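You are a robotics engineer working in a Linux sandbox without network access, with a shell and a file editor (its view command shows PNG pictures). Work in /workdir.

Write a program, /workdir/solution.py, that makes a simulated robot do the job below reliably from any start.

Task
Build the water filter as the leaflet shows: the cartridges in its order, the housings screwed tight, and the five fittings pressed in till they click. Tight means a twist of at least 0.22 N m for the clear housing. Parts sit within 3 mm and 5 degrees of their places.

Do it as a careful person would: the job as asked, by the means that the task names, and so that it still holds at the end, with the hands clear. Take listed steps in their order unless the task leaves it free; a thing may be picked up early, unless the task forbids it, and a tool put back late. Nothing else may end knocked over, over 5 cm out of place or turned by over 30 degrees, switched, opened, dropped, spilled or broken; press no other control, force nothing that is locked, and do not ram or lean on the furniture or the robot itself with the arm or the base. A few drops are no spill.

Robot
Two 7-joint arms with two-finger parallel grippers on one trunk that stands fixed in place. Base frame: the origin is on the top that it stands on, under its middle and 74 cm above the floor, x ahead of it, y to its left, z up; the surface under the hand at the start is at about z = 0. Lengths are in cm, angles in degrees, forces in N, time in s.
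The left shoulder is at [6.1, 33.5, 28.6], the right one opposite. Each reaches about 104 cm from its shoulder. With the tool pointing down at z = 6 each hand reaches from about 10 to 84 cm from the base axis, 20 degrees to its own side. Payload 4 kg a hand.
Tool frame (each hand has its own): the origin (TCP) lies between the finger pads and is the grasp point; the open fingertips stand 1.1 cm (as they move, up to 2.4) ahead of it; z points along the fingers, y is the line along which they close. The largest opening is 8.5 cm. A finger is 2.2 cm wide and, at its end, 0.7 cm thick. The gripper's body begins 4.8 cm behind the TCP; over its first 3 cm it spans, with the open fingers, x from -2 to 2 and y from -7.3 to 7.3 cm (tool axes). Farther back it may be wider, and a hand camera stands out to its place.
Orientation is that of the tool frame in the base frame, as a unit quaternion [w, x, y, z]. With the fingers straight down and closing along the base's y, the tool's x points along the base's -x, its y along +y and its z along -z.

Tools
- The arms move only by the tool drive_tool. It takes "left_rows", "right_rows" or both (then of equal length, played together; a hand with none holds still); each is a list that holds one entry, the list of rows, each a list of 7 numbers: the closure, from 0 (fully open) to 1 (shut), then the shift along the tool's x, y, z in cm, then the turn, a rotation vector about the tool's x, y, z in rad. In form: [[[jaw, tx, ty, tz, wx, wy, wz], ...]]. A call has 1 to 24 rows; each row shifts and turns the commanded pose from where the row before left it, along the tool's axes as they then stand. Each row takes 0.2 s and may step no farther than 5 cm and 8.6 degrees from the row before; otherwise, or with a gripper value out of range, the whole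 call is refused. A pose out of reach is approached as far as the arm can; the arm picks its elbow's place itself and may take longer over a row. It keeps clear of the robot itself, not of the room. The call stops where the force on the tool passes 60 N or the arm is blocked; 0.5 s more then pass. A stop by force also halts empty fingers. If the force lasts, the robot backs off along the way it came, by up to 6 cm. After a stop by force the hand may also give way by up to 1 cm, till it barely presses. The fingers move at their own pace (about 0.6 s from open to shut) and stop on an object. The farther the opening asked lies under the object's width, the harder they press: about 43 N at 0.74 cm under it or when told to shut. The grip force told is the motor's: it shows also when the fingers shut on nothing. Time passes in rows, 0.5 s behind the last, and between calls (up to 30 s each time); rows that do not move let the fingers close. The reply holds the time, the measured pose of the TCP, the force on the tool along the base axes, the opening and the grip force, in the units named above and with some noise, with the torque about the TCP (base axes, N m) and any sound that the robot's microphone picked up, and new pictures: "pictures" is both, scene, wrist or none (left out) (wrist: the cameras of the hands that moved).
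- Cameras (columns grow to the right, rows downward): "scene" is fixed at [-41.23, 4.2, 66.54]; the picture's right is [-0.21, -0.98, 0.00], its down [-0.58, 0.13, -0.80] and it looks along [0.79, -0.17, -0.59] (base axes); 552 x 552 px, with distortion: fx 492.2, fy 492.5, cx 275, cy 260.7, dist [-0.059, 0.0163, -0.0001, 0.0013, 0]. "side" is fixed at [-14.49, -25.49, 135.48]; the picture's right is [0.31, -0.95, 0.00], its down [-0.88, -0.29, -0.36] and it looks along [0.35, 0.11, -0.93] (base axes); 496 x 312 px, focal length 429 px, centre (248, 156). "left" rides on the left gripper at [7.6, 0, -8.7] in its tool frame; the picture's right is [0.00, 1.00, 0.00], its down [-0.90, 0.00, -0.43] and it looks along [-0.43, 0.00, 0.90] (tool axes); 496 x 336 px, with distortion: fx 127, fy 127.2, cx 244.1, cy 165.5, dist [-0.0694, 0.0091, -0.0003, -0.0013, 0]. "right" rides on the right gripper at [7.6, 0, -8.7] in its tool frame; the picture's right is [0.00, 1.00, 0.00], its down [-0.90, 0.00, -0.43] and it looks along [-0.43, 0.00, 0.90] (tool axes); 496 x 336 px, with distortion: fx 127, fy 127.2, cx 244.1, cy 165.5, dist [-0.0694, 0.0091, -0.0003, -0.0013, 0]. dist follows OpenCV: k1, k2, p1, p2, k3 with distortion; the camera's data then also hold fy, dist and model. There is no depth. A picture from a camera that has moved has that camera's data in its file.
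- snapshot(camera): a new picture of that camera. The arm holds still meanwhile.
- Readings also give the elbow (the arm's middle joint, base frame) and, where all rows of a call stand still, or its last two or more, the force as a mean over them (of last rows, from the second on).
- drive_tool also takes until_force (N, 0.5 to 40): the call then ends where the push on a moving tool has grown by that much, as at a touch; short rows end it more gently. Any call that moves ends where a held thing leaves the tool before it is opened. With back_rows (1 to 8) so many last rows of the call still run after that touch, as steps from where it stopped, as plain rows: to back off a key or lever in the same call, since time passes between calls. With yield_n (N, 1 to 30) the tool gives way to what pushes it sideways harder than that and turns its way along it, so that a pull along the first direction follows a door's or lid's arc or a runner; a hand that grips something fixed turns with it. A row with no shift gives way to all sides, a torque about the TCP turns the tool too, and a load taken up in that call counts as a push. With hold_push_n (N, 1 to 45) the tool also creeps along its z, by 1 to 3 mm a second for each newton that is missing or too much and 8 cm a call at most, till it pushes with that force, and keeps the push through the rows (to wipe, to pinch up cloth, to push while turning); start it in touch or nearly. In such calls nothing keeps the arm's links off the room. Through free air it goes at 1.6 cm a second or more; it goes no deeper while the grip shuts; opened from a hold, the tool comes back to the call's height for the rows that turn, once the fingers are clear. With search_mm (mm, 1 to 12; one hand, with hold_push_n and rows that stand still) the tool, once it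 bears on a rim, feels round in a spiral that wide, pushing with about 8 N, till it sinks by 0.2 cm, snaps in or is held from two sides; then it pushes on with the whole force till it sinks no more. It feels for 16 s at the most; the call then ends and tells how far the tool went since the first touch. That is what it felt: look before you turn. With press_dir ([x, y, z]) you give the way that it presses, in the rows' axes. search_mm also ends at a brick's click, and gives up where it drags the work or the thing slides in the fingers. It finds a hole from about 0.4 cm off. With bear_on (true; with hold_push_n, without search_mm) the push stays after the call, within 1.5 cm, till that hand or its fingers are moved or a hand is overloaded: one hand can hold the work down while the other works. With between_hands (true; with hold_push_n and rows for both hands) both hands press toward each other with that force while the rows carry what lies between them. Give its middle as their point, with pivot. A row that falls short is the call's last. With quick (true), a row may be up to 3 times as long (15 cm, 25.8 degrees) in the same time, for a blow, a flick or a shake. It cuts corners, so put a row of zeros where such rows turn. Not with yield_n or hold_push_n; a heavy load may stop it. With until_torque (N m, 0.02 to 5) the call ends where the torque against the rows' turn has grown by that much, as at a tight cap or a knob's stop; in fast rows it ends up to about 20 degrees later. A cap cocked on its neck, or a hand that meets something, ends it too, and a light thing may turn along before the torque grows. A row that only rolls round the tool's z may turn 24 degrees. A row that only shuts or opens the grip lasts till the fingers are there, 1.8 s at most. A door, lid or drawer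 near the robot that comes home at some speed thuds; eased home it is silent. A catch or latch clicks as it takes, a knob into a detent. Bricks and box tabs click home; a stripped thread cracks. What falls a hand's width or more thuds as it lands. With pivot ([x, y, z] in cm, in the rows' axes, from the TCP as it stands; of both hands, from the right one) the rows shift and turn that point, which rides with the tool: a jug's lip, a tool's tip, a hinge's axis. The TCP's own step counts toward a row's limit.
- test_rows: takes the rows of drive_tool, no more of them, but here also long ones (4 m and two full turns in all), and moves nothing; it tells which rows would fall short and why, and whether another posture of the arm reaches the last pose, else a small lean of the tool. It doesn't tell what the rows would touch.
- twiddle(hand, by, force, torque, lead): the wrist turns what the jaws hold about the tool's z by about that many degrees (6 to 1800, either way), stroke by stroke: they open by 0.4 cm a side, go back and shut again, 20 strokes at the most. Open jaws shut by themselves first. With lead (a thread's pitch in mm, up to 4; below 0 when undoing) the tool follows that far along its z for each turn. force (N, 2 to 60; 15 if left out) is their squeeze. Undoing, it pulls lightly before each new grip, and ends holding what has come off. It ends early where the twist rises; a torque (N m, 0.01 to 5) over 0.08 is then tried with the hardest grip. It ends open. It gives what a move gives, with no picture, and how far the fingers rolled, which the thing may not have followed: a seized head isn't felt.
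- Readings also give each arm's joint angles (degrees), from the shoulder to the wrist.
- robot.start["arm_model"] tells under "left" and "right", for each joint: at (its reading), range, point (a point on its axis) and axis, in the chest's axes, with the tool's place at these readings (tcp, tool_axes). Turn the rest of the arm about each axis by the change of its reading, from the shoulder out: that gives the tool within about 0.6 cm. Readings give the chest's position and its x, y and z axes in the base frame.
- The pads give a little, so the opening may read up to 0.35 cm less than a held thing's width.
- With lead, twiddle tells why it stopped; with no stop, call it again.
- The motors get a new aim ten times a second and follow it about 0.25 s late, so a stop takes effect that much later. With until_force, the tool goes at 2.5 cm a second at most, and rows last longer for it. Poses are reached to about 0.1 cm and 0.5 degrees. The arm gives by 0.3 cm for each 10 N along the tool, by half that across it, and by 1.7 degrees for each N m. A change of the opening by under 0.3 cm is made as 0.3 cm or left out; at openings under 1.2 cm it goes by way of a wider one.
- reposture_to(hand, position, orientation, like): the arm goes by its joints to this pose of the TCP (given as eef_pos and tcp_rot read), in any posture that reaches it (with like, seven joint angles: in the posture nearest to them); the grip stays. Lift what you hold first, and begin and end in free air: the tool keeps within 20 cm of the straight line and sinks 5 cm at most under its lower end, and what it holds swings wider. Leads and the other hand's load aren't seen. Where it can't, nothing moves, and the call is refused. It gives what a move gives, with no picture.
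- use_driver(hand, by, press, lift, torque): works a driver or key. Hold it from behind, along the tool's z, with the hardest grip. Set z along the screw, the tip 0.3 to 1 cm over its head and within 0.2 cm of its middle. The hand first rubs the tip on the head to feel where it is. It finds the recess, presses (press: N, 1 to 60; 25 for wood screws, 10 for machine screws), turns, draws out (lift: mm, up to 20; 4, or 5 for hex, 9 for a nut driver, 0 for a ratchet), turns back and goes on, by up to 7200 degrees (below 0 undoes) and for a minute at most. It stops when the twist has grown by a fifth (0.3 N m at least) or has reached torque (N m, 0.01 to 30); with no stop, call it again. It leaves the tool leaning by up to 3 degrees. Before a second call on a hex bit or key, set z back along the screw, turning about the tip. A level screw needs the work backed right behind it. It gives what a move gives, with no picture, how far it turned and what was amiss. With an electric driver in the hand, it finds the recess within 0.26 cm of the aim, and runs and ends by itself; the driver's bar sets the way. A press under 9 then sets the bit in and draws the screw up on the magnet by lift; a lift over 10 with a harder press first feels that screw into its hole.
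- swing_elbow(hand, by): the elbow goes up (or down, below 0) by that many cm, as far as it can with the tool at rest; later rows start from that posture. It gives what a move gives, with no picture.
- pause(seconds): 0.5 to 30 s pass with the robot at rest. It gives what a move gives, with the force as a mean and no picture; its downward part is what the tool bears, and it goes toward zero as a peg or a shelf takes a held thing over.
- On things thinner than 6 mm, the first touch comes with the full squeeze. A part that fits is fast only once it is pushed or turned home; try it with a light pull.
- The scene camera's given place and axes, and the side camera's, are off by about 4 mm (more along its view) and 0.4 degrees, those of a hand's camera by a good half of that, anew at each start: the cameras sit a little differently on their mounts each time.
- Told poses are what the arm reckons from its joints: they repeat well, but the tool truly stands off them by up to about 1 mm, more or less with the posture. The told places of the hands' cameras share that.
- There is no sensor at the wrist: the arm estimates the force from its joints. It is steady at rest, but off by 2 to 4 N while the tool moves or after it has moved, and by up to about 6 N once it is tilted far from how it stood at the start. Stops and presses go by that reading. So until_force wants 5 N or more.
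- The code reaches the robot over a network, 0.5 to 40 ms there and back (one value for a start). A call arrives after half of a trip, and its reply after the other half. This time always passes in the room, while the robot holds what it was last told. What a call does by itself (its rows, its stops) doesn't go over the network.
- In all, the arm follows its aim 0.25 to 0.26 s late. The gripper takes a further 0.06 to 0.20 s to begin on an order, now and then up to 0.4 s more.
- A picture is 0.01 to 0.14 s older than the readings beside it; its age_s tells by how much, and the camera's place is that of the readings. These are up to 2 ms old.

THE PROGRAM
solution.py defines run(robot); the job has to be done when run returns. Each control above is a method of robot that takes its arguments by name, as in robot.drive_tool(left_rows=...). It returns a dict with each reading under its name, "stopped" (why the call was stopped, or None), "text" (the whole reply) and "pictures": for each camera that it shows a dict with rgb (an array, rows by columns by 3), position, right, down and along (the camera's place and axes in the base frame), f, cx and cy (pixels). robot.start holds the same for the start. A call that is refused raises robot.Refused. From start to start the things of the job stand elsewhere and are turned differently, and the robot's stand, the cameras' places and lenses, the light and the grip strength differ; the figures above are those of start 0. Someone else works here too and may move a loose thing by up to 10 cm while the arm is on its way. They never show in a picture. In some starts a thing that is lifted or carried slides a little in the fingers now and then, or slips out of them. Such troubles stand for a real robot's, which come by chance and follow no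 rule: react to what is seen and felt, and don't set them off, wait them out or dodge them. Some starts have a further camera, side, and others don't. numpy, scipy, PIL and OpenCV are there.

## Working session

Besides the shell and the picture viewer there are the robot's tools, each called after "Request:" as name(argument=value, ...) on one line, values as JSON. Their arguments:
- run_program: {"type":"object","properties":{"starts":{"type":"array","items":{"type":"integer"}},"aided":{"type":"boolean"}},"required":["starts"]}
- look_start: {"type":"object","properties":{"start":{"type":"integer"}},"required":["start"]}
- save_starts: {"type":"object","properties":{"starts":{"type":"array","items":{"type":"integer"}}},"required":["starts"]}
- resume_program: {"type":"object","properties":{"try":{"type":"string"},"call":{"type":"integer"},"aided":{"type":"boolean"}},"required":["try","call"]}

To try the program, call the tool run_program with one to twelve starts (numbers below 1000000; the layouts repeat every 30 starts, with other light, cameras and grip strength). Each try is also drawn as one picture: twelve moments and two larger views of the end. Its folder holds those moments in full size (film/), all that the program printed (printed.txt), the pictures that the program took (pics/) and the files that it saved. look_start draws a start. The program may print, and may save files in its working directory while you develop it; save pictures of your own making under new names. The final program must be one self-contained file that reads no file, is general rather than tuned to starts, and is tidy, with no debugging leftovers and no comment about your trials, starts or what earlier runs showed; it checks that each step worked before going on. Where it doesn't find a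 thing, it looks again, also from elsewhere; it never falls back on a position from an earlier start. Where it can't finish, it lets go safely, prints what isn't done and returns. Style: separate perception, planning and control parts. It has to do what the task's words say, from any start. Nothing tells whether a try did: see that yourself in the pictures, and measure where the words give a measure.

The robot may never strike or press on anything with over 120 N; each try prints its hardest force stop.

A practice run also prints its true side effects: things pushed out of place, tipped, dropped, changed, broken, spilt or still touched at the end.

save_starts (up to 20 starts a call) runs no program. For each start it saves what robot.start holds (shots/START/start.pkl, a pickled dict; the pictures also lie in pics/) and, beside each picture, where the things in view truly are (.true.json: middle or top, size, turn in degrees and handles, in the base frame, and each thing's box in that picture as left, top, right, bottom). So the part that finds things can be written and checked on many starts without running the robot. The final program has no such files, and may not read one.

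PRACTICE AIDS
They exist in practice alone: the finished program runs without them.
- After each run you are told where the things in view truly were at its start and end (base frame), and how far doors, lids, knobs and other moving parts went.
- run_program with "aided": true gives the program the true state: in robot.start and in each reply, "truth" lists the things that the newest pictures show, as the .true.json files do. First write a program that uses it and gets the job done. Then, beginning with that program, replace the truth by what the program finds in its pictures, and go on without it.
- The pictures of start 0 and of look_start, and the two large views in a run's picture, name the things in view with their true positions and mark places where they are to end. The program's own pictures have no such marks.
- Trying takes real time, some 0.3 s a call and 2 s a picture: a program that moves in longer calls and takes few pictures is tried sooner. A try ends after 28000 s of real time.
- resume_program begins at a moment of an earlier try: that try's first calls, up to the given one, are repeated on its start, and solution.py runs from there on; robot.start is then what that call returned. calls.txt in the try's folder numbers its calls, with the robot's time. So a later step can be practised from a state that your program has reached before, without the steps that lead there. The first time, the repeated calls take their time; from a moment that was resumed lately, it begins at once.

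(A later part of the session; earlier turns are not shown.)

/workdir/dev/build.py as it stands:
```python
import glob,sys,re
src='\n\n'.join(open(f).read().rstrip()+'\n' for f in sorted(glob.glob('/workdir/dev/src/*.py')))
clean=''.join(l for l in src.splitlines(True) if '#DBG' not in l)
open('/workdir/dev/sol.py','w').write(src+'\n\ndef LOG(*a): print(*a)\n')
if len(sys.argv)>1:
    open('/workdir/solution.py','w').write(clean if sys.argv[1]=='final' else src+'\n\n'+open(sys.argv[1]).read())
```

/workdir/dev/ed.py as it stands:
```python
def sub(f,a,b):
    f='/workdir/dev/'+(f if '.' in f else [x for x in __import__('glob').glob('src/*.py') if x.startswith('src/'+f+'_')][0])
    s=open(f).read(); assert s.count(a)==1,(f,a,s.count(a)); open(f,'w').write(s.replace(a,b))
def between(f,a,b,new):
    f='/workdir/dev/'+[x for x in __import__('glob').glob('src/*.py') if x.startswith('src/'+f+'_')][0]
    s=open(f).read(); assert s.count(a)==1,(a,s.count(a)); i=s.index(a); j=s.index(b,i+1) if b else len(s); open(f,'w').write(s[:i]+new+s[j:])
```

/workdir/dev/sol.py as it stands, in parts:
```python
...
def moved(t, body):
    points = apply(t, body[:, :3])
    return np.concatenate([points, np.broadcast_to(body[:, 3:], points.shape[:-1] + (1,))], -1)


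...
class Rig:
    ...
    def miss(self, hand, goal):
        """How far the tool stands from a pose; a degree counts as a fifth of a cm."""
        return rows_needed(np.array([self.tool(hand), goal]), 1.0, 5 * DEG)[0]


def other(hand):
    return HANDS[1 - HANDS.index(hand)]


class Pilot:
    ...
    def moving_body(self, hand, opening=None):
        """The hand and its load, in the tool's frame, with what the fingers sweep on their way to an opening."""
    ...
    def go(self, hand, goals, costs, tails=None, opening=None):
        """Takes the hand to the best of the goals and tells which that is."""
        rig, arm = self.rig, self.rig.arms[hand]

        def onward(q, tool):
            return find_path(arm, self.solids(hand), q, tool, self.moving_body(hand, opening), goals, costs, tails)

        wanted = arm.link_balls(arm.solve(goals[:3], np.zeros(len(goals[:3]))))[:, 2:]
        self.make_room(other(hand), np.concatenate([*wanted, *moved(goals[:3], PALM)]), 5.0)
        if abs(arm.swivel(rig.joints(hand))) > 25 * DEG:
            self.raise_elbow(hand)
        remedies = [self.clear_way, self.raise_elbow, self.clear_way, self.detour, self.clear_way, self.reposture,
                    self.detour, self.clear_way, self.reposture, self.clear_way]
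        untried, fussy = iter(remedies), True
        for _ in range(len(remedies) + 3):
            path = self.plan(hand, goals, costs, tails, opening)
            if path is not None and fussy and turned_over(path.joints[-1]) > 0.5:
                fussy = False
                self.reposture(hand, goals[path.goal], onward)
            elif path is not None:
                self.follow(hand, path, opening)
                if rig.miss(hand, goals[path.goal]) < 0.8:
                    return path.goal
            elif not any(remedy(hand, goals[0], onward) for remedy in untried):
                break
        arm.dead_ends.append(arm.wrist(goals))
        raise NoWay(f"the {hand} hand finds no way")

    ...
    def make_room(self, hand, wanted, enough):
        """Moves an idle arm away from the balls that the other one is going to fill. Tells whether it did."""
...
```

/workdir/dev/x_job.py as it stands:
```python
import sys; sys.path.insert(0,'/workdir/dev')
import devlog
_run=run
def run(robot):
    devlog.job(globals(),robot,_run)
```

```bash
cd /workdir/dev; cat src/j_builder.py; cat src/k_run.py
```

```text
class Builder:
    """Takes the parts to their seats, makes them fast and checks them."""

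    ROUNDS = 16
    TOUCH, MOST_PUSH, TIGHT = 7.0, 52.0, 0.42

    def __init__(self, rig, pilot, scout, world):
        self.rig, self.pilot, self.scout, self.world = rig, pilot, scout, world
        self.current, self.widths, self.clicks_before, self.pressed_along = None, {}, 0, np.zeros(3)

    def install(self, seat):
        """Works on one seat till its part is fast. After a mishap it clears up and goes on from what it finds."""
        for arm in self.rig.arms.values():
            arm.dead_ends.clear()
        self.clicks_before, lost = self.rig.clicks, False
        for _ in range(self.ROUNDS):
            try:
                self.clear_up(seat)
                if lost and seat.doubted:
                    self.scout.look_again(seat)
                if seat.covers and seat.covers.thing is None:
                    self.install(seat.covers)
                    if seat.covers.thing is None:
                        return
                if seat.thing is None:
                    self.bring(seat)
                if seat.thing is not None:
                    self.fasten(seat)
                    seat.done = True
                    return
            except (Trouble, ValueError, IndexError) as trouble:
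                print(f"{seat.name}: {trouble}")
                self.current, lost = None if isinstance(trouble, NoWay) else self.current, isinstance(trouble, Lost)
                isinstance(trouble, Trouble) or print(__import__("traceback").format_exc()[-500:])  #DBG

    def clear_up(self, seat=None):
        """Frees the hands: what they still hold is put down on the bench, and what they lost is looked for."""
        rig, pilot = self.rig, self.pilot
        for hand, thing in pilot.held.items():
            if thing is not None and self.holding(hand):
                rig.shift(hand, stance_of(self.world, replace(thing, at=pilot.held_pose(hand))).rise * EZ)
                try:
                    self.put_aside(hand)
                except NoWay as trouble:
                    print(f"the {thing.kind} stays in the hand: {trouble}")
            elif thing is not None:
                thing.at, pilot.held[hand] = pilot.held_pose(hand), None
                pilot.bumps.clear()
                rig.shift(hand, 5 * EZ)
                if seat and seat.kind == thing.kind and norm((thing.at - self.world.pose_of(seat, 0))[:2, 3]) < 3:
                    seat.thing, thing.built = thing, True
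                    self.inspect(seat, least=0.2)
                else:
                    self.scout.look_for(thing)
        while pilot.bumps:
            self.scout.look_around(pilot.bumps.pop())

    def finish(self):
        """Leaves the hands empty and away from the work. What finds no better place is lowered where it is."""
        try:
            self.clear_up()
        finally:
            for hand in HANDS:
                if self.pilot.held[hand] is not None:
                    self.rig.shift(hand, (0.2 - self.rig.tip_height(hand)) * EZ, step=0.4, until_force=self.TOUCH)
                    self.let_go(hand, self.widths[hand])
                self.pilot.make_room(hand, moved(self.world.manifold, self.world.assembly().balls()), 10.0)

    def holding(self, hand):
        return abs(self.rig.opening(hand) - self.widths[hand]) < min(0.5, 0.6 * self.widths[hand])

    # ---- taking a part

    def choose(self, seat):
        """The loose part that is easiest to bring to the seat, and its move if it has one.

        A part that is already under way comes first.
        """
        world = self.world
        if not world.loose(seat.kind):
            self.scout.survey()
        things = [self.current] if self.current in world.loose(seat.kind) else world.loose(seat.kind)
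        if not things:
            raise Lost("it can't be found")
        for direct_only in (True, False):
            offers = [(plan_move(self.rig.arms, world, thing, seat, direct_only), thing) for thing in things]
            offers = [offer for offer in offers if offer[0]]
            if offers:
                move, self.current = min(offers, key=lambda offer: offer[0].costs[0])
                return self.current, move
        self.current = None
        return min(things, key=lambda thing: thing.tries), None

    def bring(self, seat):
        """Takes a part to its seat, or to a stop-over on the way there, or first out of a corner."""
        if not any(self.pilot.held.values()):
            thing, move = self.choose(seat)
            thing.tries += 1
            if move is None or thing.tries > 2:
                self.scout.locate(thing, least=2)
                return thing.tries > 1 and self.drag(thing)
            move, thing.tries = self.take(thing, seat, move), 0
            if move.stopover:
                return self.put_down(move.hand, [move.stopover])
        self.insert(max(HANDS, key=lambda hand: self.pilot.held[hand] is not None), seat)

    def drag(self, thing):
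        """Draws a part that the fingers can't get round toward the open, with their shut tips on its top."""
        rig = self.rig
        for start, end in strokes(self.world.solids(without=[thing]) + [self.world.posts], thing):
            stances = [Stance(pose(point), 0.0, 2.0) for point in (start + 0.8 * EZ, start, end)]
            try:
                hand = self.reach_for(thing, fingertips(), stances)[0]
            except NoWay:
                continue
            rig.shift(hand, -1.4 * EZ, step=0.12, until_force=self.TOUCH)
            LOG(f"    drag from {start} to {end} tips {rig.tip_height(hand):.2f} force {rig.force(hand)}")  #DBG
            rig.shift(hand, end - start - 0.15 * EZ, step=0.4, until_force=20)
            rig.shift(hand, 3 * EZ)
            thing.at, thing.tries = shifted(thing.at, 0.6 * (end - start)), 0
            return self.scout.locate(thing, least=2)
        self.scout.look_for(thing)
        raise Trouble("no grip is free")

    def take(self, thing, seat, move):
        """Measures a part from close by and grips it. Gives the move as it stands after these looks."""
        rig, pilot = self.rig, self.pilot
        thing.eyes.append(apply(way_out(thing.at @ move.tools[0], move.widths[0]), CAMERA_AT))
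        views, doubted = self.scout.locate(thing, (move.hand,), opening=move.openings[0]), False
        for _ in range(4):
            move, planned = plan_move(rig.arms, self.world, thing, seat), thing.at
            if move is None:
                raise Trouble("no grip is free")
            tools = planned @ move.tools
            tails = np.stack([tools, shifted(tools, stance_of(self.world, thing).rise * EZ)], 1)
            k = self.come_before(move.hand, tools, move.costs, move.widths, move.openings, tails)
            views = views[-2:] + [pilot.view(move.hand)]
            if not (self.scout.measure(thing, views) and self.scout.still_there(thing, views[-1]) or doubted):
                views, doubted = self.scout.locate(thing, least=2), True
                continue
            if thing.kind != "tap" and (thing.kind not in FACES or lean(planned) > 10 * DEG):
                thing.at = thing.at @ spun(heading((inverse(thing.at) @ planned)[:3, 0]))
            if norm(apply(thing.at, thing.shape.hull) - apply(planned, thing.shape.hull)).max() < 0.5:
                LOG(f"    take {thing.kind} {move.hand} cost {move.costs[k]:.1f} pitch {np.degrees(np.arccos(-move.tools[k][2, 2])):.0f} width {move.widths[k]} open {move.openings[k]:.1f} via {move.stopover and move.stopover.at[:3, 3]}")  #DBG
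                self.close_in(move.hand, thing.at @ move.tools[k])
                if thing.kind == "seal":
                    deeper = 0.4 if thing.tries < 2 else 0.7
                    rig.shift(move.hand, deeper * rig.tool(move.hand)[:3, 2], step=0.1, until_force=5)
                self.grasp(move.hand, thing, move.tools[k], move.widths[k])
                self.lift(move.hand, stance_of(self.world, thing).rise)
                return move
        raise Trouble("the part's place stays unsure")

    def come_before(self, hand, tools, costs, widths, openings, tails):
        """Brings the open hand before the best of these tool poses and tells which that is."""
        k = self.pilot.go(hand, way_out(tools, widths), costs, tails, openings[0])
        if abs(self.rig.opening(hand) - openings[k]) > 0.15:
            self.rig.grip(hand, openings[k])
        return k

    def close_in(self, hand, goal):
        """Moves along the fingers to the goal; backs out if they meet something on the way."""
        rig, start = self.rig, self.rig.tool(hand)
        depth = (goal - start)[:3, 3] @ goal[:3, 2]
        rig.line(hand, goal @ pose((0.3 - depth) * EZ))
        for short, step in ((1.2, 0.5), (0.0, 0.25)):
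            if rig.line(hand, goal @ pose(-short * EZ), step=step, until_force=self.TOUCH + 1)["stopped"]:
                break
        if norm((rig.tool(hand) - goal)[:3, 3]) > 0.3:
            rig.line(hand, start)
            rig.arms[hand].dead_ends.append(rig.arms[hand].wrist(goal[None]))
            raise Trouble("the fingers met something")

    def grasp(self, hand, thing, grip, width):
        """Closes the fingers. The pads set the part square between them; the rest is as it was measured."""
        rig = self.rig
        self.widths[hand] = width
        rig.grip(hand, 0.0)
        LOG(f"    grasp width {rig.opening(hand):.2f} of {width:.2f} error {(inverse(thing.at @ grip) @ rig.tool(hand))[:3, 3]} force {rig.force(hand)} grip {rig.state[hand + '_grip_force']}")  #DBG
        if not self.holding(hand):
            self.let_go(hand, width)
            raise Lost("the grip missed")
        offset = inverse(rig.tool(hand)) @ thing.at @ grip
        squared = pose(offset[:3, 3] * [1, 0, 1], about(EY, to_rotvec(offset[:3, :3])[1]))
        self.pilot.held[hand], self.pilot.in_hand[hand] = thing, squared @ inverse(grip)
        thing.built = False

    def lift(self, hand, height):
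        reply = self.rig.shift(hand, height * EZ, step=1.2)
        if reply["stopped"] or not self.holding(hand):
            raise Trouble("the part slipped as it was lifted")

    def let_go(self, hand, width, opening=None):
        """Opens the fingers and draws them back. What they held stays where it is."""
        rig, thing = self.rig, self.pilot.held[hand]
        if thing is not None:
            thing.at, self.pilot.held[hand] = self.pilot.held_pose(hand), None
        rig.grip(hand, opening or width + 1.0)
        rig.line(hand, way_out(rig.tool(hand), width), step=1.5)

    # ---- setting a part down

    def carry(self, hand, stance):
        """Takes the held part to just over a stance, turned about its axis as suits the arm."""
        rig, width = self.rig, self.widths[hand]
        spins = np.arange(30) * 12 * DEG
        tools = np.tile(spun(spins) @ inverse(self.pilot.in_hand[hand]), (2, 1, 1, 1))
        grips = Grips(tools, np.outer([0, 5], np.ones(30)), np.full(2, width), width + np.array([1.6, 0.8]))
        solids = self.pilot.solids(hand)
        for raised in (0, 0.15, 0.3, 0.55, 1.0, 1.5, 2.2):
            higher = replace(stance, at=shifted(stance.at, raised * EZ), tilt=np.pi)
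            costs = stance_costs(rig.arms[hand], solids, grips, higher)
            if np.isfinite(costs).any():
                break
        costs = costs + facing_cost(stance.faces, spins)
        order = np.argsort(costs.min(0))[:min(16, np.isfinite(costs.min(0)).sum())]
        if not len(order):
            raise NoWay("the hand has no room there")
        tools = stance.at @ tools[0, order]
        k = self.pilot.go(hand, shifted(tools, stance.rise * EZ), costs.min(0)[order], tools[:, None])
        return grips.openings[costs[:, order[k]].argmin()]

    def sink(self, hand, height, floor, step=0.2, aside=np.zeros(3)):
        """Lowers the held part's origin to a height, as far as the fingertips allow. Tells whether it touched.

        The force reading is unsteady, so an early touch counts only when it comes twice at one height.
        """
        rig = self.rig
        drop = min(self.pilot.held_pose(hand)[2, 3] - height, rig.tip_height(hand) - floor)
        if drop < 0.03:
            return False
        goal, short = shifted(rig.tool(hand), aside - drop * EZ), np.inf
        for _ in range(4):
            stopped = rig.line(hand, goal, step=step, until_force=self.TOUCH)["stopped"]
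            if not self.holding(hand):
                raise Trouble("the part slipped out")
            before, short = short, (rig.tool(hand) - goal)[2, 3]
            if not stopped or short < 0.45 or before - short < 0.12:
                break
        return bool(stopped)

    def put_down(self, hand, stances):
        """Sets the held part on the bench in the first of these stances that the arm can get to."""
        thing = self.pilot.held[hand]
        for stance in stances:
            try:
                opening = self.carry(hand, stance)
            except NoWay:
                continue
            self.check_grip(hand, self.pilot.view(hand))
            self.rig.line(hand, self.squared_up(hand, shifted(stance.at, 3.0 * EZ)))
            low = apply(stance.at, thing.shape.hull)[:, 2].min()
            if not self.sink(hand, stance.at[2, 3] + 0.6, stance.floor, 0.5):
                self.sink(hand, stance.at[2, 3] - low - 0.3, stance.floor)
            self.let_go(hand, self.widths[hand], opening)
            thing.at = shifted(thing.at, -apply(thing.at, thing.shape.hull)[:, 2].min() * EZ)
            return
        raise NoWay("there is no place to put it down")

    def put_aside(self, hand):
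        thing = replace(self.pilot.held[hand], at=self.pilot.held_pose(hand))
        self.put_down(hand, (stance for rest in rests_on_the_way(thing.kind) for stance in
                             stopovers(self.world, self.pilot.solids(), [self.rig.arms[hand]], thing, rest, 6)))

    def squared_up(self, hand, at):
        """The tool's pose that puts the held part's origin and axis on those of a pose, with the least turn."""
        now = self.pilot.held_pose(hand)
        return pose(at[:3, 3], swing(now[:3, 2], at[:3, 2]) @ now[:3, :3]) @ inverse(self.pilot.in_hand[hand])

    def check_grip(self, hand, view):
        """Finds in the hand's own picture whether the part has slid or swung between the pads."""
        pilot, tool, shape = self.pilot, self.rig.tool(hand), self.pilot.held[hand].shape
        pads = apply(tool, (tip_reach(self.widths[hand]) - 0.6) * EZ)
        at = pilot.held_pose(hand)
        sideways = 0.2 * (pilot.held[hand].kind == "knob")
        same, support = fit(shape, at, [view], [0, sideways, 0, 0, 0, 0], tool[:3, :3], pads, (2, 1.5))
        slid, better = same, support
        for reaches in ((2.5, 1.5), (7, 4, 2.5, 1.5)):
            found, met = fit(shape, same, [view], [0.15, 0, 0.6, 0, 0.15, 0], tool[:3, :3], pads, reaches)
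            slid, better = (found, met) if met > 1.35 * better + 0.05 else (slid, better)
< truncated lines 281-330 >
...ting.fingers)
        LOG(f"    down {foot() - self.world.pose_of(seat, 0.0)[:3, 3]} force {rig.force(hand)} tips {rig.tip_height(hand):.2f}")  #DBG
        if foot()[2] > (min(fitting.release + 0.8, fitting.drop) if touched else fitting.drop):
            raise Trouble("it doesn't go down onto its seat")

    def feel_for_mouth(self, hand, seat, chances):
        """The part bears on a rim. It feels round for the way in, but hops on a tube, which would sway along."""
        rig, foot = self.rig, lambda: self.pilot.held_pose(hand)[:3, 3]
        if FITS[seat.kind].mouth is not TUBE_END:
            rig.stand(hand, 3, hold_push_n=10, search_mm=4, press_dir=(-rig.tool(hand)[2, :3]).tolist())
            if norm((foot() - chances.centre)[:2]) > (1.0 if seat.kind in PORTS else 0.6):
                raise Trouble("it has slid off its seat")
            return
        drift, level = np.zeros(3), foot()[2]
        chances.rule_out(foot())
        rig.shift(hand, 0.7 * EZ)
        origin, aim = shifted(rig.tool(hand), -foot()), foot()
        for _ in range(25):
            here, there = aim * [1, 1, 0], chances.likeliest() - drift
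            hop = [aim] + [place + (level + height) * EZ for place, height in (
                (here, 0.45), (here, 0.45), (there, 0.45), (there, 0.2), (there, 0.0), (there, -0.15), (there, -0.3))]
            stopped, aim = rig.drive(hand, shifted(origin, np.array(hop)))["stopped"], hop[-1]
            LOG(f"    hop {_} aim {(there - chances.centre)[:2]} landed {(foot() - chances.centre)} force {rig.force(hand)[2]}")  #DBG
            if stopped or not self.holding(hand):
                raise Trouble("the part slipped on the tube's end")
            if foot()[2] < level - 0.15:
                return
            chances.rule_out(foot())
            drift += 0.3 * ((foot() - there) * [1, 1, 0] - drift)
            level = foot()[2]

    # ---- making a part fast

    def fasten(self, seat):
        if seat.kind == "housing":
            self.screw(seat)
        elif seat.kind in PORTS:
            self.click_in(seat)
        elif seat.kind == "seal":
            self.push_seal(seat)
        else:
            self.inspect(seat)

    def push_seal(self, seat):
        """Presses a seal down its socket, each time across the last press, till the fingers find it home."""
        if abs(np.sin(lean(seat.thing.at))) > 5 * DEG:
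            self.level_seal(seat)
            self.inspect(seat)
        home = any(self.press(seat) < 0.28 for _ in range(4))
        self.inspect(seat)
        if not home:
            raise Trouble("it doesn't go home")

    def level_seal(self, seat):
        """Pushes the high side of a seal that hangs askew down to the level of its low side."""
        rig, axis = self.rig, self.world.pose_of(seat, 0.0)[:3, 3]
        crown = apply(seat.thing.at, seat.thing.shape.a) + 0.25 * EZ
        high = crown[crown[:, 2].argmax()]
        stances = [Stance(pose(axis + z * EZ, about(EZ, heading(high - axis))), 0.0, 0.0)
                   for z in (high[2] + 0.5, crown[:, 2].min() - 0.1)]
        seat.thing.at = self.world.pose_of(seat, seat.thing.centre[2])
        hand, grip, width = self.reach_for(seat.thing, pokes(), stances)
        start = rig.tool(hand)
        rig.line(hand, stances[1].at @ grip, step=0.12, until_force=38)
        rig.line(hand, start)
        rig.line(hand, way_out(start, width), step=1.5)

    def inspect(self, seat, views=(), least=0.1):
        """Checks in pictures that the part is on its seat. If it isn't, it counts as loose again."""
        thing, axis = seat.thing, self.world.pose_of(seat, 0.0)[:2, 3]
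        seated, seen = self.scout.confirm(seat, list(views), least)
        if seated:
            return
        if seen and norm(thing.at[:2, 3] - axis) < 0.8 and not plan_move(self.rig.arms, self.world, thing, seat):
            raise Trouble("it sits askew")
        seat.thing, seat.done, seat.doubted, thing.built = None, False, True, False
        if not seen:
            self.scout.look_for(thing)
        raise Trouble(f"the {seat.kind} isn't on its seat")

    def click_in(self, seat):
        """Turns a fitting as the leaflet shows and presses it till it clicks."""
        if seat.kind in FACES:
            self.face(seat)
        if self.rig.clicks == self.clicks_before:
            self.press(seat)
        self.inspect(seat)
        if self.rig.clicks == self.clicks_before:
            raise Trouble("no click was heard")

    def reach_for(self, thing, grips, stances, extra=0.0):
        """Brings a hand round a part, or onto it, in a grip that suits all these stances of the part."""
        offers = []
        for hand in HANDS:
            solids = self.world.solids(without=[thing]) + [Balls(self.rig.arms[other(hand)].column, 0.5)]
            costs = extra + np.max([stance_costs(self.rig.arms[hand], solids, grips, stance) for stance in stances], 0)
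            trip = 0.03 * norm(self.rig.tool(hand)[:3, 3] - thing.centre)
            offers.append((costs.min(initial=np.inf) + trip, hand, costs))
        least, hand, costs = min(offers, key=lambda offer: offer[0])
        if not np.isfinite(least):
            raise NoWay("no hand has room there")
        g, a = np.unravel_index(np.argsort(costs, None)[:min(20, np.isfinite(costs).sum())], costs.shape)
        tails = np.stack([stance.at @ grips.tools[g, a] for stance in stances], 1)
        k = self.come_before(hand, tails[:, 0], costs[g, a], grips.widths[g], grips.openings[g], tails)
        self.close_in(hand, tails[k, 0])
        return hand, grips.tools[g[k], a[k]], grips.widths[g[k]]

    def face(self, seat):
        """Turns a fitting that stands loose in its port till it faces as the leaflet shows."""
        rig, world, thing, faces, fitting = self.rig, self.world, seat.thing, FACES[seat.kind], FITS[seat.kind]
        for _ in range(6):
            views = self.scout.pair(apply(thing.at, min(thing.shape.hull[:, 2].max(), 8.0) * EZ), 14)
            self.inspect(seat, views)
            thing.at = facing(seat.kind, thing.at, views)
            angle = -wrap(faces * world.spin_of(thing)) / faces
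            LOG(f"    face {seat.kind} off by {np.degrees(angle):.1f}")  #DBG
            if rig.clicks > self.clicks_before:
                return
            if seat.kind == "tap" and abs(angle) < 15 * DEG and self.square_spout(seat) or abs(angle) < 1.8 * DEG:
                return
            start = Stance(world.pose_of(seat, fitting.home + 0.15) @ spun(world.spin_of(thing)), fitting.fingers, 0.0)
            grips = shortlist(grips_of(seat.kind), start, start)
            for share in (1, 0.6, 0.35, 0.2):
                stances = [replace(start, at=start.at @ spun(a))
                           for a in np.linspace(0, share * angle, 2 + int(abs(share * angle) / (25 * DEG)))]
                try:
                    hand, grip, width = self.reach_for(thing, grips, stances)
                except NoWay:
                    continue
                self.grasp(hand, replace(thing, at=start.at), grip, width)
                turn = start.at @ spun(np.linspace(0, share * angle, 12)) @ inverse(start.at)
                rig.drive(hand, resample(turn @ rig.tool(hand)))
                thing.at = self.pilot.held_pose(hand)
                self.let_go(hand, width)
                break

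    def square_spout(self, seat):
        """Shuts the fingers on the tap's spout, which turns it square to the pads. Tells whether a hand got there."""
        stance = Stance(self.world.pose_of(seat, FITS["tap"].home + 0.15), 0.0, 0.0)
        try:
            hand, grip, width = self.reach_for(seat.thing, spout_grips(), [stance])
        except NoWay:
            return False
        self.grasp(hand, replace(seat.thing, at=stance.at), grip, width)
        self.let_go(hand, width, width + 2.5)
        seat.thing.at = stance.at
        return True

    def press(self, seat):
        """Pushes a part home with the fingertips, harder step by step. Tells how far from home they met it."""
        rig, thing, fitting, ring = self.rig, seat.thing, FITS[seat.kind], seat.kind == "seal"
        grips = presses_of(seat.kind)
        spin = spun(self.world.spin_of(thing))
        above, home = (self.world.pose_of(seat, z) @ spin for z in (fitting.release + 0.6, fitting.home))
        again = 12 * np.abs((home @ grips.tools)[..., :3, 1] @ self.pressed_along)
        stances = [Stance(at, 0.0, 0.0) for at in (above, shifted(above if ring else home, 0.3 * EZ))]
        hand, grip, width = self.reach_for(thing, grips, stances, again)
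        start, goal = rig.tool(hand), home @ grip
        self.pressed_along = start[:3, 1]
        rig.line(hand, shifted(goal, -0.3 * EZ), step=0.2, until_force=self.TOUCH)
        met, idle, most = (rig.tool(hand) - goal)[2, 3], rig.force(hand)[2], 36.0 if ring else self.MOST_PUSH
        for step in range(14):
            push, off = rig.force(hand)[2] - idle, (rig.tool(hand) - goal)[:3, 3]
            LOG(f"    press push {push:.0f} off {off} w {rig.opening(hand)} clicks {rig.clicks - self.clicks_before}")  #DBG
            spread = rig.opening(hand) - width
            arrived = off[2] < 0.08 and push > 10 and spread < 0.3 if ring else rig.clicks > self.clicks_before
            if arrived or push > most - 3 or off[2] < -0.45 or spread > 0.55:
                break
            down, along = min(7 if ring else 11, most - push) * -EZ, rig.tool(hand)[:3, 2]
            aim = shifted(rig.tool(hand), 0.02 * (down + (down @ along) * along) - 0.7 * off * [1, 1, 0])
            wiggle = ring * (push > 10) * (-1) ** (step // 2) * 7 * DEG
            if rig.line(hand, turned(aim, about(EZ, wiggle), home[:3, 3]))["stopped"]:
                break
        rig.shift(hand, (0.04 * rig.force(hand)[2] + 0.2) * EZ)
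        if ring:
            rig.grip(hand, width + 1.6)
        rig.shift(hand, max((start - rig.tool(hand))[2, 3], 0.3) * EZ)
        rig.line(hand, way_out(start, width), step=1.5)
        if ring:
            self.scout.track_manifold([self.pilot.view(hand)])
        return met

    def screw(self, seat):
        """Runs a housing down its thread and tightens it. One that doesn't get down is unscrewed and taken off."""
        rig, pilot, thing, fitting = self.rig, self.pilot, seat.thing, FITS[seat.kind]
        hand = next((hand for hand in HANDS if pilot.held[hand] is thing), None)
        if hand is None:
            stance = Stance(self.world.pose_of(seat, thing.at[2, 3]), fitting.fingers, 0.0, DEG)
            hand, _, self.widths[hand] = self.reach_for(thing, shortlist(grips_of("housing"), stance, stance), [stance])
        width, pilot.held[hand] = self.widths[hand], None
        for _ in range(3):
            stopped = rig.call("twiddle", hand=hand, by=1200, force=25, torque=0.15, lead=3)["stopped"]
            if stopped:
                break
        tight = bool(stopped) and rig.opening(hand) > width and self.tighten(hand, width)
        if rig.opening(hand) < width / 2:
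            seat.thing, thing.built, pilot.held[hand] = None, False, thing
            raise Trouble("it has left the fingers")
        rig.grip(hand, width + 0.8)
        thing.at = self.world.pose_of(seat, self.feel_level(hand, fitting.home + LID_TOP) - LID_TOP)
        high = thing.at[2, 3] > fitting.home + 0.35
        LOG(f"    housing tight {tight} foot {thing.at[2, 3]:.2f}")  #DBG
        if high and (tight or not stopped):
            rig.call("twiddle", hand=hand, by=-1300, force=45, lead=-3)
            rig.grip(hand, 0.0)
            if self.holding(hand):
                seat.thing, thing.built, pilot.held[hand] = None, False, thing
                pilot.in_hand[hand] = inverse(rig.tool(hand)) @ self.world.pose_of(seat, rig.tip_height(hand) - 9.8)
                raise Trouble("it doesn't run down its thread")
        self.let_go(hand, width)
        if high or not tight:
            raise Trouble("it isn't down and tight")

    def feel_level(self, hand, expected):
        """Lowers the fingertips till they touch, and lifts them again. Gives the height of the touch."""
        rig = self.rig
        rig.shift(hand, (expected - 0.6 - rig.tip_height(hand)) * EZ, step=0.12, until_force=self.TOUCH)
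        level = rig.tip_height(hand)
        rig.shift(hand, 0.6 * EZ)
        return level

    def tighten(self, hand, width):
        """Turns in small steps till the twist is well over what counts as tight; a push keeps the manifold still."""
        rig, arm = self.rig, self.rig.arms[hand]

        def roll(angle):
            rig.drive(hand, spun(np.linspace(0, angle, int(abs(angle) / ROW_ROLL) + 2)))
            return rig.twist(hand)

        for _ in range(4):
            spare = arm.limits[6, 1] - rig.joints(hand)[6] * np.sign(arm.axes[6].sum())
            roll(min(spare - 80 * DEG, 0) - 20 * DEG)
            idle, twists = np.mean([roll(4 * DEG) for _ in range(5)]), [0.0, 0.0]
            rig.grip(hand, 0.0)
            if not self.holding(hand):
                break
            rig.shift(hand, -1.0 * EZ)
            while len(twists) < 14 and np.mean(twists[-3:]) < self.TIGHT:
                twists.append(roll(4 * DEG) - idle)
            LOG(f"    twists {np.array(twists[2:])} idle {idle:.2f} force {rig.force(hand)}")  #DBG
            rig.shift(hand, 1.0 * EZ, opening=width + 1.5)
            if np.mean(twists[-3:]) > 0.7 * self.TIGHT:
                return True
        return False
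def first_look(rig):
    """The manifold's pose, from the pictures of the start or else from new ones with the hands raised."""
    views = [rig.view(camera, picture) for camera, picture in rig.robot.start["pictures"].items()]
    for _ in range(3):
        at, score = find_manifold(views)
        LOG(f"manifold score {score:.2f}")  #DBG
        if score > 0.35:
            return at
        for hand in HANDS:
            rig.line(hand, turned(shifted(rig.tool(hand), 5 * EZ), about(EZ, -0.8), rig.tool(hand)[:3, 3]))
        views = [rig.view(camera) for camera in rig.robot.start["pictures"]]
    raise Trouble("the manifold can't be found")


def run(robot):
    rig, seats = Rig(robot), []
    try:
        world = World(first_look(rig), Balls(np.concatenate([arm.column for arm in rig.arms.values()])))
        pilot = Pilot(rig, world)
        scout = Scout(rig, pilot, world)
        builder = Builder(rig, pilot, scout, world)
        scout.survey(scout.calibrate_cameras())
        seats = seats_in_order(scout.read_leaflet())
        for seat in seats:
            builder.install(seat)
            if seat.thing is None and seat.kind not in PORTS:
                break
        builder.finish()
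    except Trouble as trouble:
        print(f"Stopped: {trouble}.")
    undone = [seat.name for seat in seats if not seat.done] if seats else ["the whole filter"]
    print(f"Not done: {', '.join(undone)}." if undone else "The filter is built.")
```

```bash
cd /workdir/dev; sed -n 275,335p src/j_builder.py; cat src/e_motion.py
```

```text
        sideways = 0.2 * (pilot.held[hand].kind == "knob")
        same, support = fit(shape, at, [view], [0, sideways, 0, 0, 0, 0], tool[:3, :3], pads, (2, 1.5))
        slid, better = same, support
        for reaches in ((2.5, 1.5), (7, 4, 2.5, 1.5)):
            found, met = fit(shape, same, [view], [0.15, 0, 0.6, 0, 0.15, 0], tool[:3, :3], pads, reaches)
            slid, better = (found, met) if met > 1.35 * better + 0.05 else (slid, better)
        change = inverse(tool @ pose(apply(inverse(tool), pads))) @ slid @ inverse(at) @ tool @ pose(apply(inverse(tool), pads))  #DBG
        LOG(f"    in hand {support:.2f} free {better:.2f} change {change[:3, 3]} pitch {np.degrees(to_rotvec(change[:3, :3])[1]):.1f} width {self.rig.opening(hand)}")  #DBG
        pilot.in_hand[hand] = inverse(tool) @ slid

    def insert(self, hand, seat):
        """Measures the seat, lines the held part up over it and lowers it in."""
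        rig, pilot, scout, world = self.rig, self.pilot, self.scout, self.world
        thing, fitting = pilot.held[hand], FITS[seat.kind]
        self.clicks_before, self.pressed_along, seat.doubted = rig.clicks, np.zeros(3), False
        for _ in range(3):
            views = scout.pair(world.pose_of(seat, fitting.entry)[:3, 3], 16, (hand,))
            self.check_grip(hand, views[-1])
            scout.track_manifold(views)
            if seat.covers:
                self.inspect(seat.covers, views)
            opening = self.carry(hand, seat_stance(world, seat))
            views.append(pilot.view(hand))
            self.check_grip(hand, views[-1])
            if scout.track_manifold(views[-1:]) < 0.6:
                break
        scout.track_manifold(views)
        self.thread_on(hand, seat, scout.mouth(seat, views))
        seat.thing, thing.built, thing.at = thing, True, pilot.held_pose(hand)
        if seat.kind != "housing":
            self.let_go(hand, self.widths[hand], opening)

    def thread_on(self, hand, seat, mouth):
        """Lowers the held part through its seat's mouth to where it is let go."""
        rig, fitting, foot = self.rig, FITS[seat.kind], lambda: self.pilot.held_pose(hand)[:3, 3]
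        bottom = fitting.home + 0.3 if seat.kind in PORTS else fitting.release - 0.3
        rig.line(hand, self.squared_up(hand, pose(mouth + (fitting.entry + 1.4) * EZ)))
        for height in (fitting.entry + 0.9, fitting.entry + 0.4):
            self.sink(hand, height, fitting.fingers, 0.5, (mouth - foot()) * [1, 1, 0])
        LOG(f"    lined up {(foot() - mouth)} lean {np.degrees(lean(self.pilot.held_pose(hand))):.1f}")  #DBG
        aside, chances = (mouth - foot()) * [1, 1, 0], Chances(mouth)
        inside = fitting.home + 0.5 if seat.kind in PORTS else max(fitting.entry - 0.45, fitting.release + 0.2)
        for tries_left in (3, 2, 1, 0):
            touched = self.sink(hand, max(fitting.entry - 0.8, bottom), fitting.fingers, 0.15, aside)
            LOG(f"    entered {touched} {(foot() - mouth)} force {rig.force(hand)}")  #DBG
            held_up = touched or rig.tip_height(hand) > fitting.fingers + 0.2
            if not held_up or foot()[2] < inside + 0.25 * (seat.kind in PORTS and not touched):
                break
            if not tries_left:
                raise Trouble("it doesn't find the way onto its seat")
            self.feel_for_mouth(hand, seat, chances)
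            aside = np.zeros(3)
        if seat.kind not in PORTS:
            aside = (self.world.pose_of(seat, 0.0)[:3, 3] - mouth) * (fitting.mouth is TUBE_END)
            self.sink(hand, fitting.release + 0.6, fitting.fingers, 0.45, aside)
        touched = self.sink(hand, bottom, fitting.fingers)
        LOG(f"    down {foot() - self.world.pose_of(seat, 0.0)[:3, 3]} force {rig.force(hand)} tips {rig.tip_height(hand):.2f}")  #DBG
        if foot()[2] > (min(fitting.release + 0.8, fitting.drop) if touched else fitting.drop):
            raise Trouble("it doesn't go down onto its seat")

    def feel_for_mouth(self, hand, seat, chances):
# ======================================================================================
# Planning: free room and paths
# ======================================================================================

ROW_STEP, ROW_TURN, ROW_ROLL = 4.7, 8.2 * DEG, 23 * DEG
TRAVEL_MARGIN, TRAVEL_HEIGHT, TALLEST, SINKING_STEP = 1.2, 13.0, 16.5, 1.4


class Block:
    """A box to keep clear of."""

    def __init__(self, frame, low, high, margin=0.0):
        self.frame = frame @ pose(np.add(low, high) / 2)
        self.half, self.margin = np.subtract(high, low) / 2, margin
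        extent = np.abs(self.frame[:3, :3]) @ self.half + margin
        self.low, self.high = self.frame[:3, 3] - extent, self.frame[:3, 3] + extent

    def distance(self, points):
        out = np.abs((points - self.frame[:3, 3]) @ self.frame[:3, :3]) - self.half
        return norm(np.maximum(out, 0)) + np.minimum(out.max(-1), 0) - self.margin


class Drums:
    """A shape to keep clear of."""

    def __init__(self, shape, at, margin=0.0):
        self.shape, self.back, self.margin = shape, inverse(at), margin
        hull = apply(at, shape.hull)
        self.low, self.high = hull.min(0) - margin, hull.max(0) + margin

    def distance(self, points):
        shape = self.shape
        line = apply(self.back, points)[:, None] - shape.a
        along = dot(line, shape.axis)
        out = np.sqrt(np.maximum(dot(line, line) - along ** 2, 0)) - shape.radius
        beyond = np.abs(along - shape.length / 2) - shape.length / 2
        inside = np.minimum(np.maximum(out, beyond), 0)
        return (np.hypot(np.maximum(out, 0), np.maximum(beyond, 0)) + inside).min(1) - self.margin


class Balls:
    """A part of the robot to keep clear of."""

    def __init__(self, body, margin=0.0):
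        self.centres, self.radii = body[:, :3], body[:, 3] + margin
        self.low = (self.centres - self.radii[:, None]).min(0)
        self.high = (self.centres + self.radii[:, None]).max(0)

    def distance(self, points):
        return (cdist(points, self.centres) - self.radii).min(1)


def gaps(solids, body, reach=3.0, bench=True):
    """The room between each ball and the nearest solid or the bench, up to the reach."""
    flat = body.reshape(-1, 4)
    points, radii = flat[:, :3], flat[:, 3]
    gap = np.minimum(points[:, 2] - radii, reach) if bench else np.full(len(flat), float(reach))
    if len(flat):
        low, high = (np.ascontiguousarray(points.T) + side * (radii + reach) for side in (-1, 1))
        least, most = low.min(1), high.max(1)
        for solid in solids:
            if (solid.low < most).all() and (solid.high > least).all():
                near = np.flatnonzero((low[1] < solid.high[1]) & (high[1] > solid.low[1]) & (low[2] < solid.high[2]))
                near = near[(low[0, near] < solid.high[0]) & (high[0, near] > solid.low[0])]
                if len(near):
                    gap[near] = np.minimum(gap[near], solid.distance(points[near]) - radii[near])
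    return gap.reshape(body.shape[:-1])


def link_gap(arm, solids, q):
    """The room round the arm's links; its column counts from the forearm on, its upper arm for the hand."""
    links, hand = arm.link_balls(q), moved(arm.forward(q), PALM[-9:])
    gap = np.minimum(gaps(solids, links[..., 2:, :]).min(-1), gaps([Balls(arm.column)], links[..., 7:, :]).min(-1))
    line = hand[..., :, None, :] - links[..., None, 1:5, :] * [1, 1, 1, -1]
    return np.minimum(gap, (norm(line[..., :3]) - line[..., 3]).min((-1, -2)))


def turned_over(q):
    """How far the wrist or the shoulder has gone over to its other side, from 0 to 1."""
    return np.maximum(ramp(np.abs(q[..., 4]), 100 * DEG, 140 * DEG),
                      ramp(np.abs(q[..., 2]), 60 * DEG, 100 * DEG) * ramp(-q[..., 1], -5 * DEG, 5 * DEG))


def strain(arm, q):
    """A cost, in seconds, for postures near the joints' limits."""
    return (0.012 * np.maximum(22 - arm.spare(q) / DEG, 0) ** 2 + 0.6 * np.sum((q[..., ::2] / np.pi) ** 4, -1)
            + 6 * turned_over(q))


def reach_cost(arm, solids, tools):
    """How awkward each tool pose is for the arm in its best posture; infinite where it can't be had."""
    cost = np.full(tools.shape[:-2], np.inf)
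    span = norm(arm.wrist(tools) - arm.shoulder)
    near = (span > 25.0) & (span < arm.upper + arm.fore - 1.0)
    swivels = np.array([0, -25, 25]) * DEG
    q = arm.solve(tools[near][:, None], swivels + np.zeros((near.sum(), 1)))
    bend = arm.limits[5, 1] - np.abs(q[..., 5])
    room = link_gap(arm, solids, q)
    each = 2 * np.abs(swivels) + 1.2 * (3 - room) + 0.1 * np.maximum(15 - bend / DEG, 0)
    for azimuth in (92 * DEG, 112 * DEG):
        beyond = np.abs(q[..., 0]) > azimuth
        passing = np.c_[np.copysign(azimuth, q[beyond, 0]), q[beyond, 1:]]
        each[beyond] += 20 * (gaps(solids, arm.link_balls(passing)[:, 2:]).min(1, initial=3) < 0)
    each = np.where((bend > 4 * DEG) & (room > 1.0), each, np.inf).min(-1, initial=np.inf)
    cost[near] = (each + 0.6 * np.maximum(29 - span[near], 0) + 0.4 * np.maximum(span[near] - 67, 0)
                  + arm.backward(arm.wrist(tools[near])))
    cost[near] += 3 * np.maximum(19 - norm(arm.wrist(tools[near]) - arm.shoulder * [1, -1, 1] - 7 * EZ), 0)
    for wrists in arm.dead_ends:
        cost[near] += 20 * ramp(cdist(arm.wrist(tools[near]), wrists).min(1), 12, 3)
    return cost


def rows_needed(poses, step=ROW_STEP, turn=ROW_TURN):
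    """The rows that each leg between the poses takes."""
    a, b = poses[..., :-1, :, :], poses[..., 1:, :, :]
    cosine = (np.sum(a[..., :3, :3] * b[..., :3, :3], (-1, -2)) - 1) / 2
    return np.maximum(norm((b - a)[..., :3, 3]) / step, np.arccos(np.clip(cosine, -1, 1)) / turn)


def resample(poses, step=ROW_STEP, turn=ROW_TURN, least=0.0):
    """Evenly spaced poses along a chain of poses, from its first to its last. A leg may be given more rows."""
    poses = np.asarray(poses)
    marks = np.r_[0, np.cumsum(np.maximum(rows_needed(poses, step, turn), least) + 1e-6)]
    place = np.interp(np.linspace(0, marks[-1], int(np.ceil(marks[-1])) + 1), marks, np.arange(len(poses)))
    leg = np.minimum(place.astype(int), len(poses) - 2)
    a, b, share = poses[leg], poses[leg + 1], (place - leg)[:, None]
    twist = to_rotvec(np.swapaxes(a[:, :3, :3], 1, 2) @ b[:, :3, :3])
    return pose(a[:, :3, 3] + share * (b - a)[:, :3, 3], a[:, :3, :3] @ from_rotvec(share * twist))


def paced(chain, body, solids):
    """The rows of a path. A fast arm cuts corners, so it slows down close to things and as it sinks in among them."""
    fine = resample(chain, 1.0, 2 * DEG)
    swept = moved(fine, body)
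    lowest = swept[..., 2].min(1)
    sinking = -np.diff(lowest) * (lowest[1:] < TALLEST + 1.5) / SINKING_STEP
    room = minimum_filter1d(gaps(solids, swept, 6.0), 5, axis=0)[1:]
    passing = (norm(np.diff(swept[..., :3], axis=0)) / np.maximum(room, TRAVEL_MARGIN) * (room < 6.0)).max(1)
    return resample(fine, least=np.maximum(sinking, passing))


def tool_rotation(yaw, tilt=np.zeros(3)):
    """The tool pointing down, turned about the vertical and then tilted by a level rotation vector."""
    return from_rotvec(tilt) @ about(EZ, yaw) @ DOWN


def yaw_and_tilt(tool):
    tilt = swing(-EZ, tool[..., :3, 2])
    return heading((np.swapaxes(tilt, -1, -2) @ tool[..., :3, :3])[..., 1]) - np.pi / 2, to_rotvec(tilt)


def routes(arm, start, goals, laps, heights, bulges):
    """Chains of poses that rise, swing round the shoulder and sink; laps adds whole turns of the tool."""
    share = np.r_[0, 0, np.linspace(0, 1, 17), 1, 1]
    risen = np.r_[0, 0.5, np.ones(17), 0.5, 0]

    def blend(a, b):
        return a + np.multiply.outer(b - a, share)

    (yaw0, tilt0), (yaw1, tilt1) = yaw_and_tilt(start), yaw_and_tilt(goals)
    tilt = tilt0 + share[:, None] * (tilt1 - tilt0)[:, None]
    rotation = tool_rotation(blend(yaw0, yaw0 + wrap(yaw1 - yaw0) + 2 * np.pi * laps), tilt)
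    wrist0, wrist1 = arm.wrist(start) - arm.shoulder, arm.wrist(goals) - arm.shoulder
    radius = blend(norm(wrist0[:2]), norm(wrist1[:, :2])) + np.outer(bulges, np.sin(np.pi * share))
    tcp = arm.shoulder + radius[..., None] * direction(blend(heading(wrist0), heading(wrist1)))
    tcp = tcp + arm.hand * rotation[..., 2]
    low = blend(start[2, 3], goals[:, 2, 3])
    high = np.outer(np.maximum(start[2, 3], heights), 1 - share) + np.outer(np.maximum(goals[:, 2, 3], heights), share)
    tcp[..., 2] = low + risen * (high - low)
    return pose(tcp, rotation)


@dataclass
class Path:
    cost: float
    goal: int
    poses: np.ndarray
    joints: np.ndarray


def find_path(arm, solids, q, start, body, goals, costs, tails=None):
    """The cheapest free path to one of the goals, from which the arm can go on through that goal's tail."""
    own = solids + [Balls(arm.column, 0.5)]
    for bulges, lifts in (((0,), (0, 6, 13, 21)), ((-9, 0, 10), (0, 10, 20, 30))):
        index, laps, bulge, lift = grid(np.arange(len(goals)), (-1, 0, 1), bulges, lifts)
        turn = wrap(yaw_and_tilt(goals)[0] - yaw_and_tilt(start)[0])[index] + 2 * np.pi * laps
        level = np.minimum(start[2, 3], goals[index, 2, 3])
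        keep = (np.abs(turn) < 345 * DEG) & ((lift == 0) | (level + lift < 45))
        index, laps, bulge, lift, level = index[keep], laps[keep], bulge[keep], lift[keep], level[keep]
        chains = routes(arm, start, goals[index], laps, level + lift, bulge)
        moves = chains.shape[1]
        cost = costs[index] + 0.2 * rows_needed(chains).sum(1)
        if tails is not None:
            chains = np.concatenate([chains, tails[index]], 1)
        joints = np.zeros(chains.shape[:2] + (7,))
        joints[:, 0], alive = q, np.arange(len(chains))
        for k in range(1, chains.shape[1]):
            joints[alive, k], miss = arm.follow(joints[alive, k - 1], chains[alive, k], 2 if k < moves else 3)
            alive = alive[(arm.spare(joints[alive, k]) > min(3 * DEG, arm.spare(q) - 0.3 * DEG)) & (miss < 2.5)]
        ends = joints[alive, moves - 1:]
        cost[alive] += (strain(arm, ends).max(1) + 1.5 * arm.swivel(ends[:, 0]) ** 2
                        + 0.4 * np.abs(np.diff(joints[alive, :, :6], axis=1)).max(2).sum(1)
                        + 1.5 * np.maximum(12 * DEG - joints[alive, 1:, 1], 0).mean(1))
        best = None
        for i in alive[np.argsort(cost[alive])][:150]:
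            if best is not None and cost[i] > best.cost:
                break
            poses = resample(chains[i, :moves])
            extra = path_risk(arm, solids, own, body, poses, joints[i])
            if np.isfinite(extra) and (best is None or cost[i] + extra < best.cost):
                best = Path(cost[i] + extra, index[i], poses, joints[i, :moves])
        if best is not None:
            return replace(best, poses=paced(best.poses, body, own))
    return None


def path_risk(arm, solids, own, body, poses, joints):
    """A cost for passing things closely or travelling low; infinite where the path isn't free."""
    swept = moved(resample(poses, 1.3, 5 * DEG), body)
    room = gaps(own, swept).min(1)
    ends = min(room[0], room[-1])
    if room.min() < min(TRAVEL_MARGIN, ends - 0.1):
        return np.inf
    links = link_gap(arm, solids, joints)
    if links.min() < min(0.8, links[0] - 0.1):
        return np.inf
    place = swept[:, :, :2].mean(1)
    away = np.minimum(norm(place - place[0]), norm(place - place[-1])) > 7
    low = np.maximum(TRAVEL_HEIGHT - (swept[..., 2] - swept[..., 3]).min(1), 0)
    return 1.0 * (ends - room.min()) + 1.0 * (3 - links.min()) + 0.02 * np.sum(low * away)


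def pick_goals(arm, solids, start, body, tools, costs, count=20):
    """The indices of the most promising tool poses that are free and in reach, and what each costs."""
    costs = costs + reach_cost(arm, solids, tools)
    good = np.flatnonzero(np.isfinite(costs))
    room = gaps(solids + [Balls(arm.column, 0.5)], moved(tools[good], body)).min(1, initial=3)
    costs[good] += np.where(room > TRAVEL_MARGIN, 0.5 * (3 - room), np.inf)
    trip = 0.2 * rows_needed(np.stack([np.broadcast_to(start, tools.shape), tools], 1))[:, 0]
    order = np.argsort(costs + 0.6 * trip)[:count]
    order = order[np.isfinite(costs[order])]
    return order, costs[order]


def looking_poses(solids, target, distance, earlier=(), yaw=None):
    """Tool poses whose camera has the target in view, and how poor each view is."""
    tilts = np.concatenate([np.zeros((1, 3))] + [size * DEG * direction(np.arange(6) * np.pi / 3) for size in (22, 42)])
    yaws, tilt, side, far = grid(np.arange(12) * np.pi / 6, np.arange(len(tilts)), (-0.42, 0, 0.42), (1.0, 1.45))
    rotation = tool_rotation(yaws, tilts[tilt])
    ray = (rotation @ unit(np.stack([np.full_like(side, -0.2), side, np.ones_like(side)], -1))[..., None])[..., 0]
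    eye = target - distance * far[:, None] * ray
    cost = 2 * norm(tilts[tilt]) + 5 * (far - 1) + 12 * np.maximum(np.arccos(-ray[:, 2]) - 40 * DEG, 0)
    for other in earlier:
        apart = np.arccos(np.clip(ray @ unit(target - other), -1, 1))
        cost += 10 * np.maximum(42 * DEG - apart, 0)
    if yaw is not None:
        cost += 8 * np.abs(wrap(yaws - yaw))
    sight = target - np.linspace(2.5, distance, 9)[:, None] * ray[:, None]
    room = gaps(solids, np.concatenate([sight, np.zeros(sight.shape[:2] + (1,))], -1), bench=False).min(1)
    return pose(eye - rotation @ CAMERA_AT, rotation), cost + 3 * np.maximum(1.5 - room, 0) + 8 * (room < 0)


def resting_poses(arm):
    """High poses round the arm's shoulder, on its own side, where it can wait."""
    angle, size, yaw = grid(np.array([-25, 0, 25, 50, 80, 110, 135]) * DEG * np.sign(arm.shoulder[1]), np.arange(5),
                            np.arange(4) * np.pi / 2)
    radius, z, tilt = np.array([(34, 17, 0), (40, 24, 0), (48, 22, 0), (46, 36, 0), (57, 54, 35)])[size].T
    tcp = arm.shoulder * [1, 1, 0] + radius[:, None] * direction(angle) + z[:, None] * EZ
    return pose(tcp, tool_rotation(yaw + angle, tilt[:, None] * DEG * direction(angle - np.pi / 2)))
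```

```bash
cd /workdir/dev; PYTHONPATH=. python3 - <<'E'
from ed import *
sub('h','''                if rig.miss(hand, goals[path.goal]) < 0.8:
                    return path.goal
''','''                if rig.miss(hand, goals[path.goal]) < 0.8:
                    if tails is not None:
                        self.make_room(other(hand), np.vstack(moved(tails[path.goal], self.moving_body(hand))), 2.0)
                    return path.goal
''')
E
python3 build.py; cat dd; (time FROM=0 TO=4 SEED=1 W=900 ./dd 039_start60 039_start63 039_start65) 2>&1 | tail -30
```

```text
#!/bin/bash
# dd layouts... : dry runs, two at a time
printf '%s\n' "$@" | xargs -P2 -I{} sh -c 'timeout 500 python3 dry.py {} $V 2>&1 | tr "\n" " " | cut -c1-${W:-500} > /tmp/d{}.txt'
for l in "$@"; do cat /tmp/d$l.txt; done
END [[58.0, 9.0, 54.0], [49.0, -13.0, 22.0]] L039_start60 calls [106, 27] t 139 
Traceback (most recent call last):   File "/workdir/dev/dry.py", line 10, in <module>     f=sorted(glob.glob(f'/workdir/runs/{sys.argv[1]}/ckpt/00*'))[0]; c=pickle.load(open(f,'rb'))       ~~~~~~~~~~~~~~~~~~~~~~~~~~~~~~~~~~~~~~~~~~~~~~~~~~~~~~~~~~^^^ IndexError: list index out of range 
END [[42.0, 17.0, 24.0], [46.0, -34.0, 24.0]] L039_start65 calls [106, 27] t 134 

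real	0m9.815s
user	0m17.444s
sys	0m0.496s
```

```bash
cd /workdir/dev; cp -r src src_b6; cat opts.json; python3 build.py x_job.py; python3 -c "import ast;ast.parse(open('/workdir/solution.py').read())"; wc /workdir/solution.py
```

```text
{"rounds":12,"goon":1,"loud":0}
  3069  18643 157286 /workdir/solution.py
```

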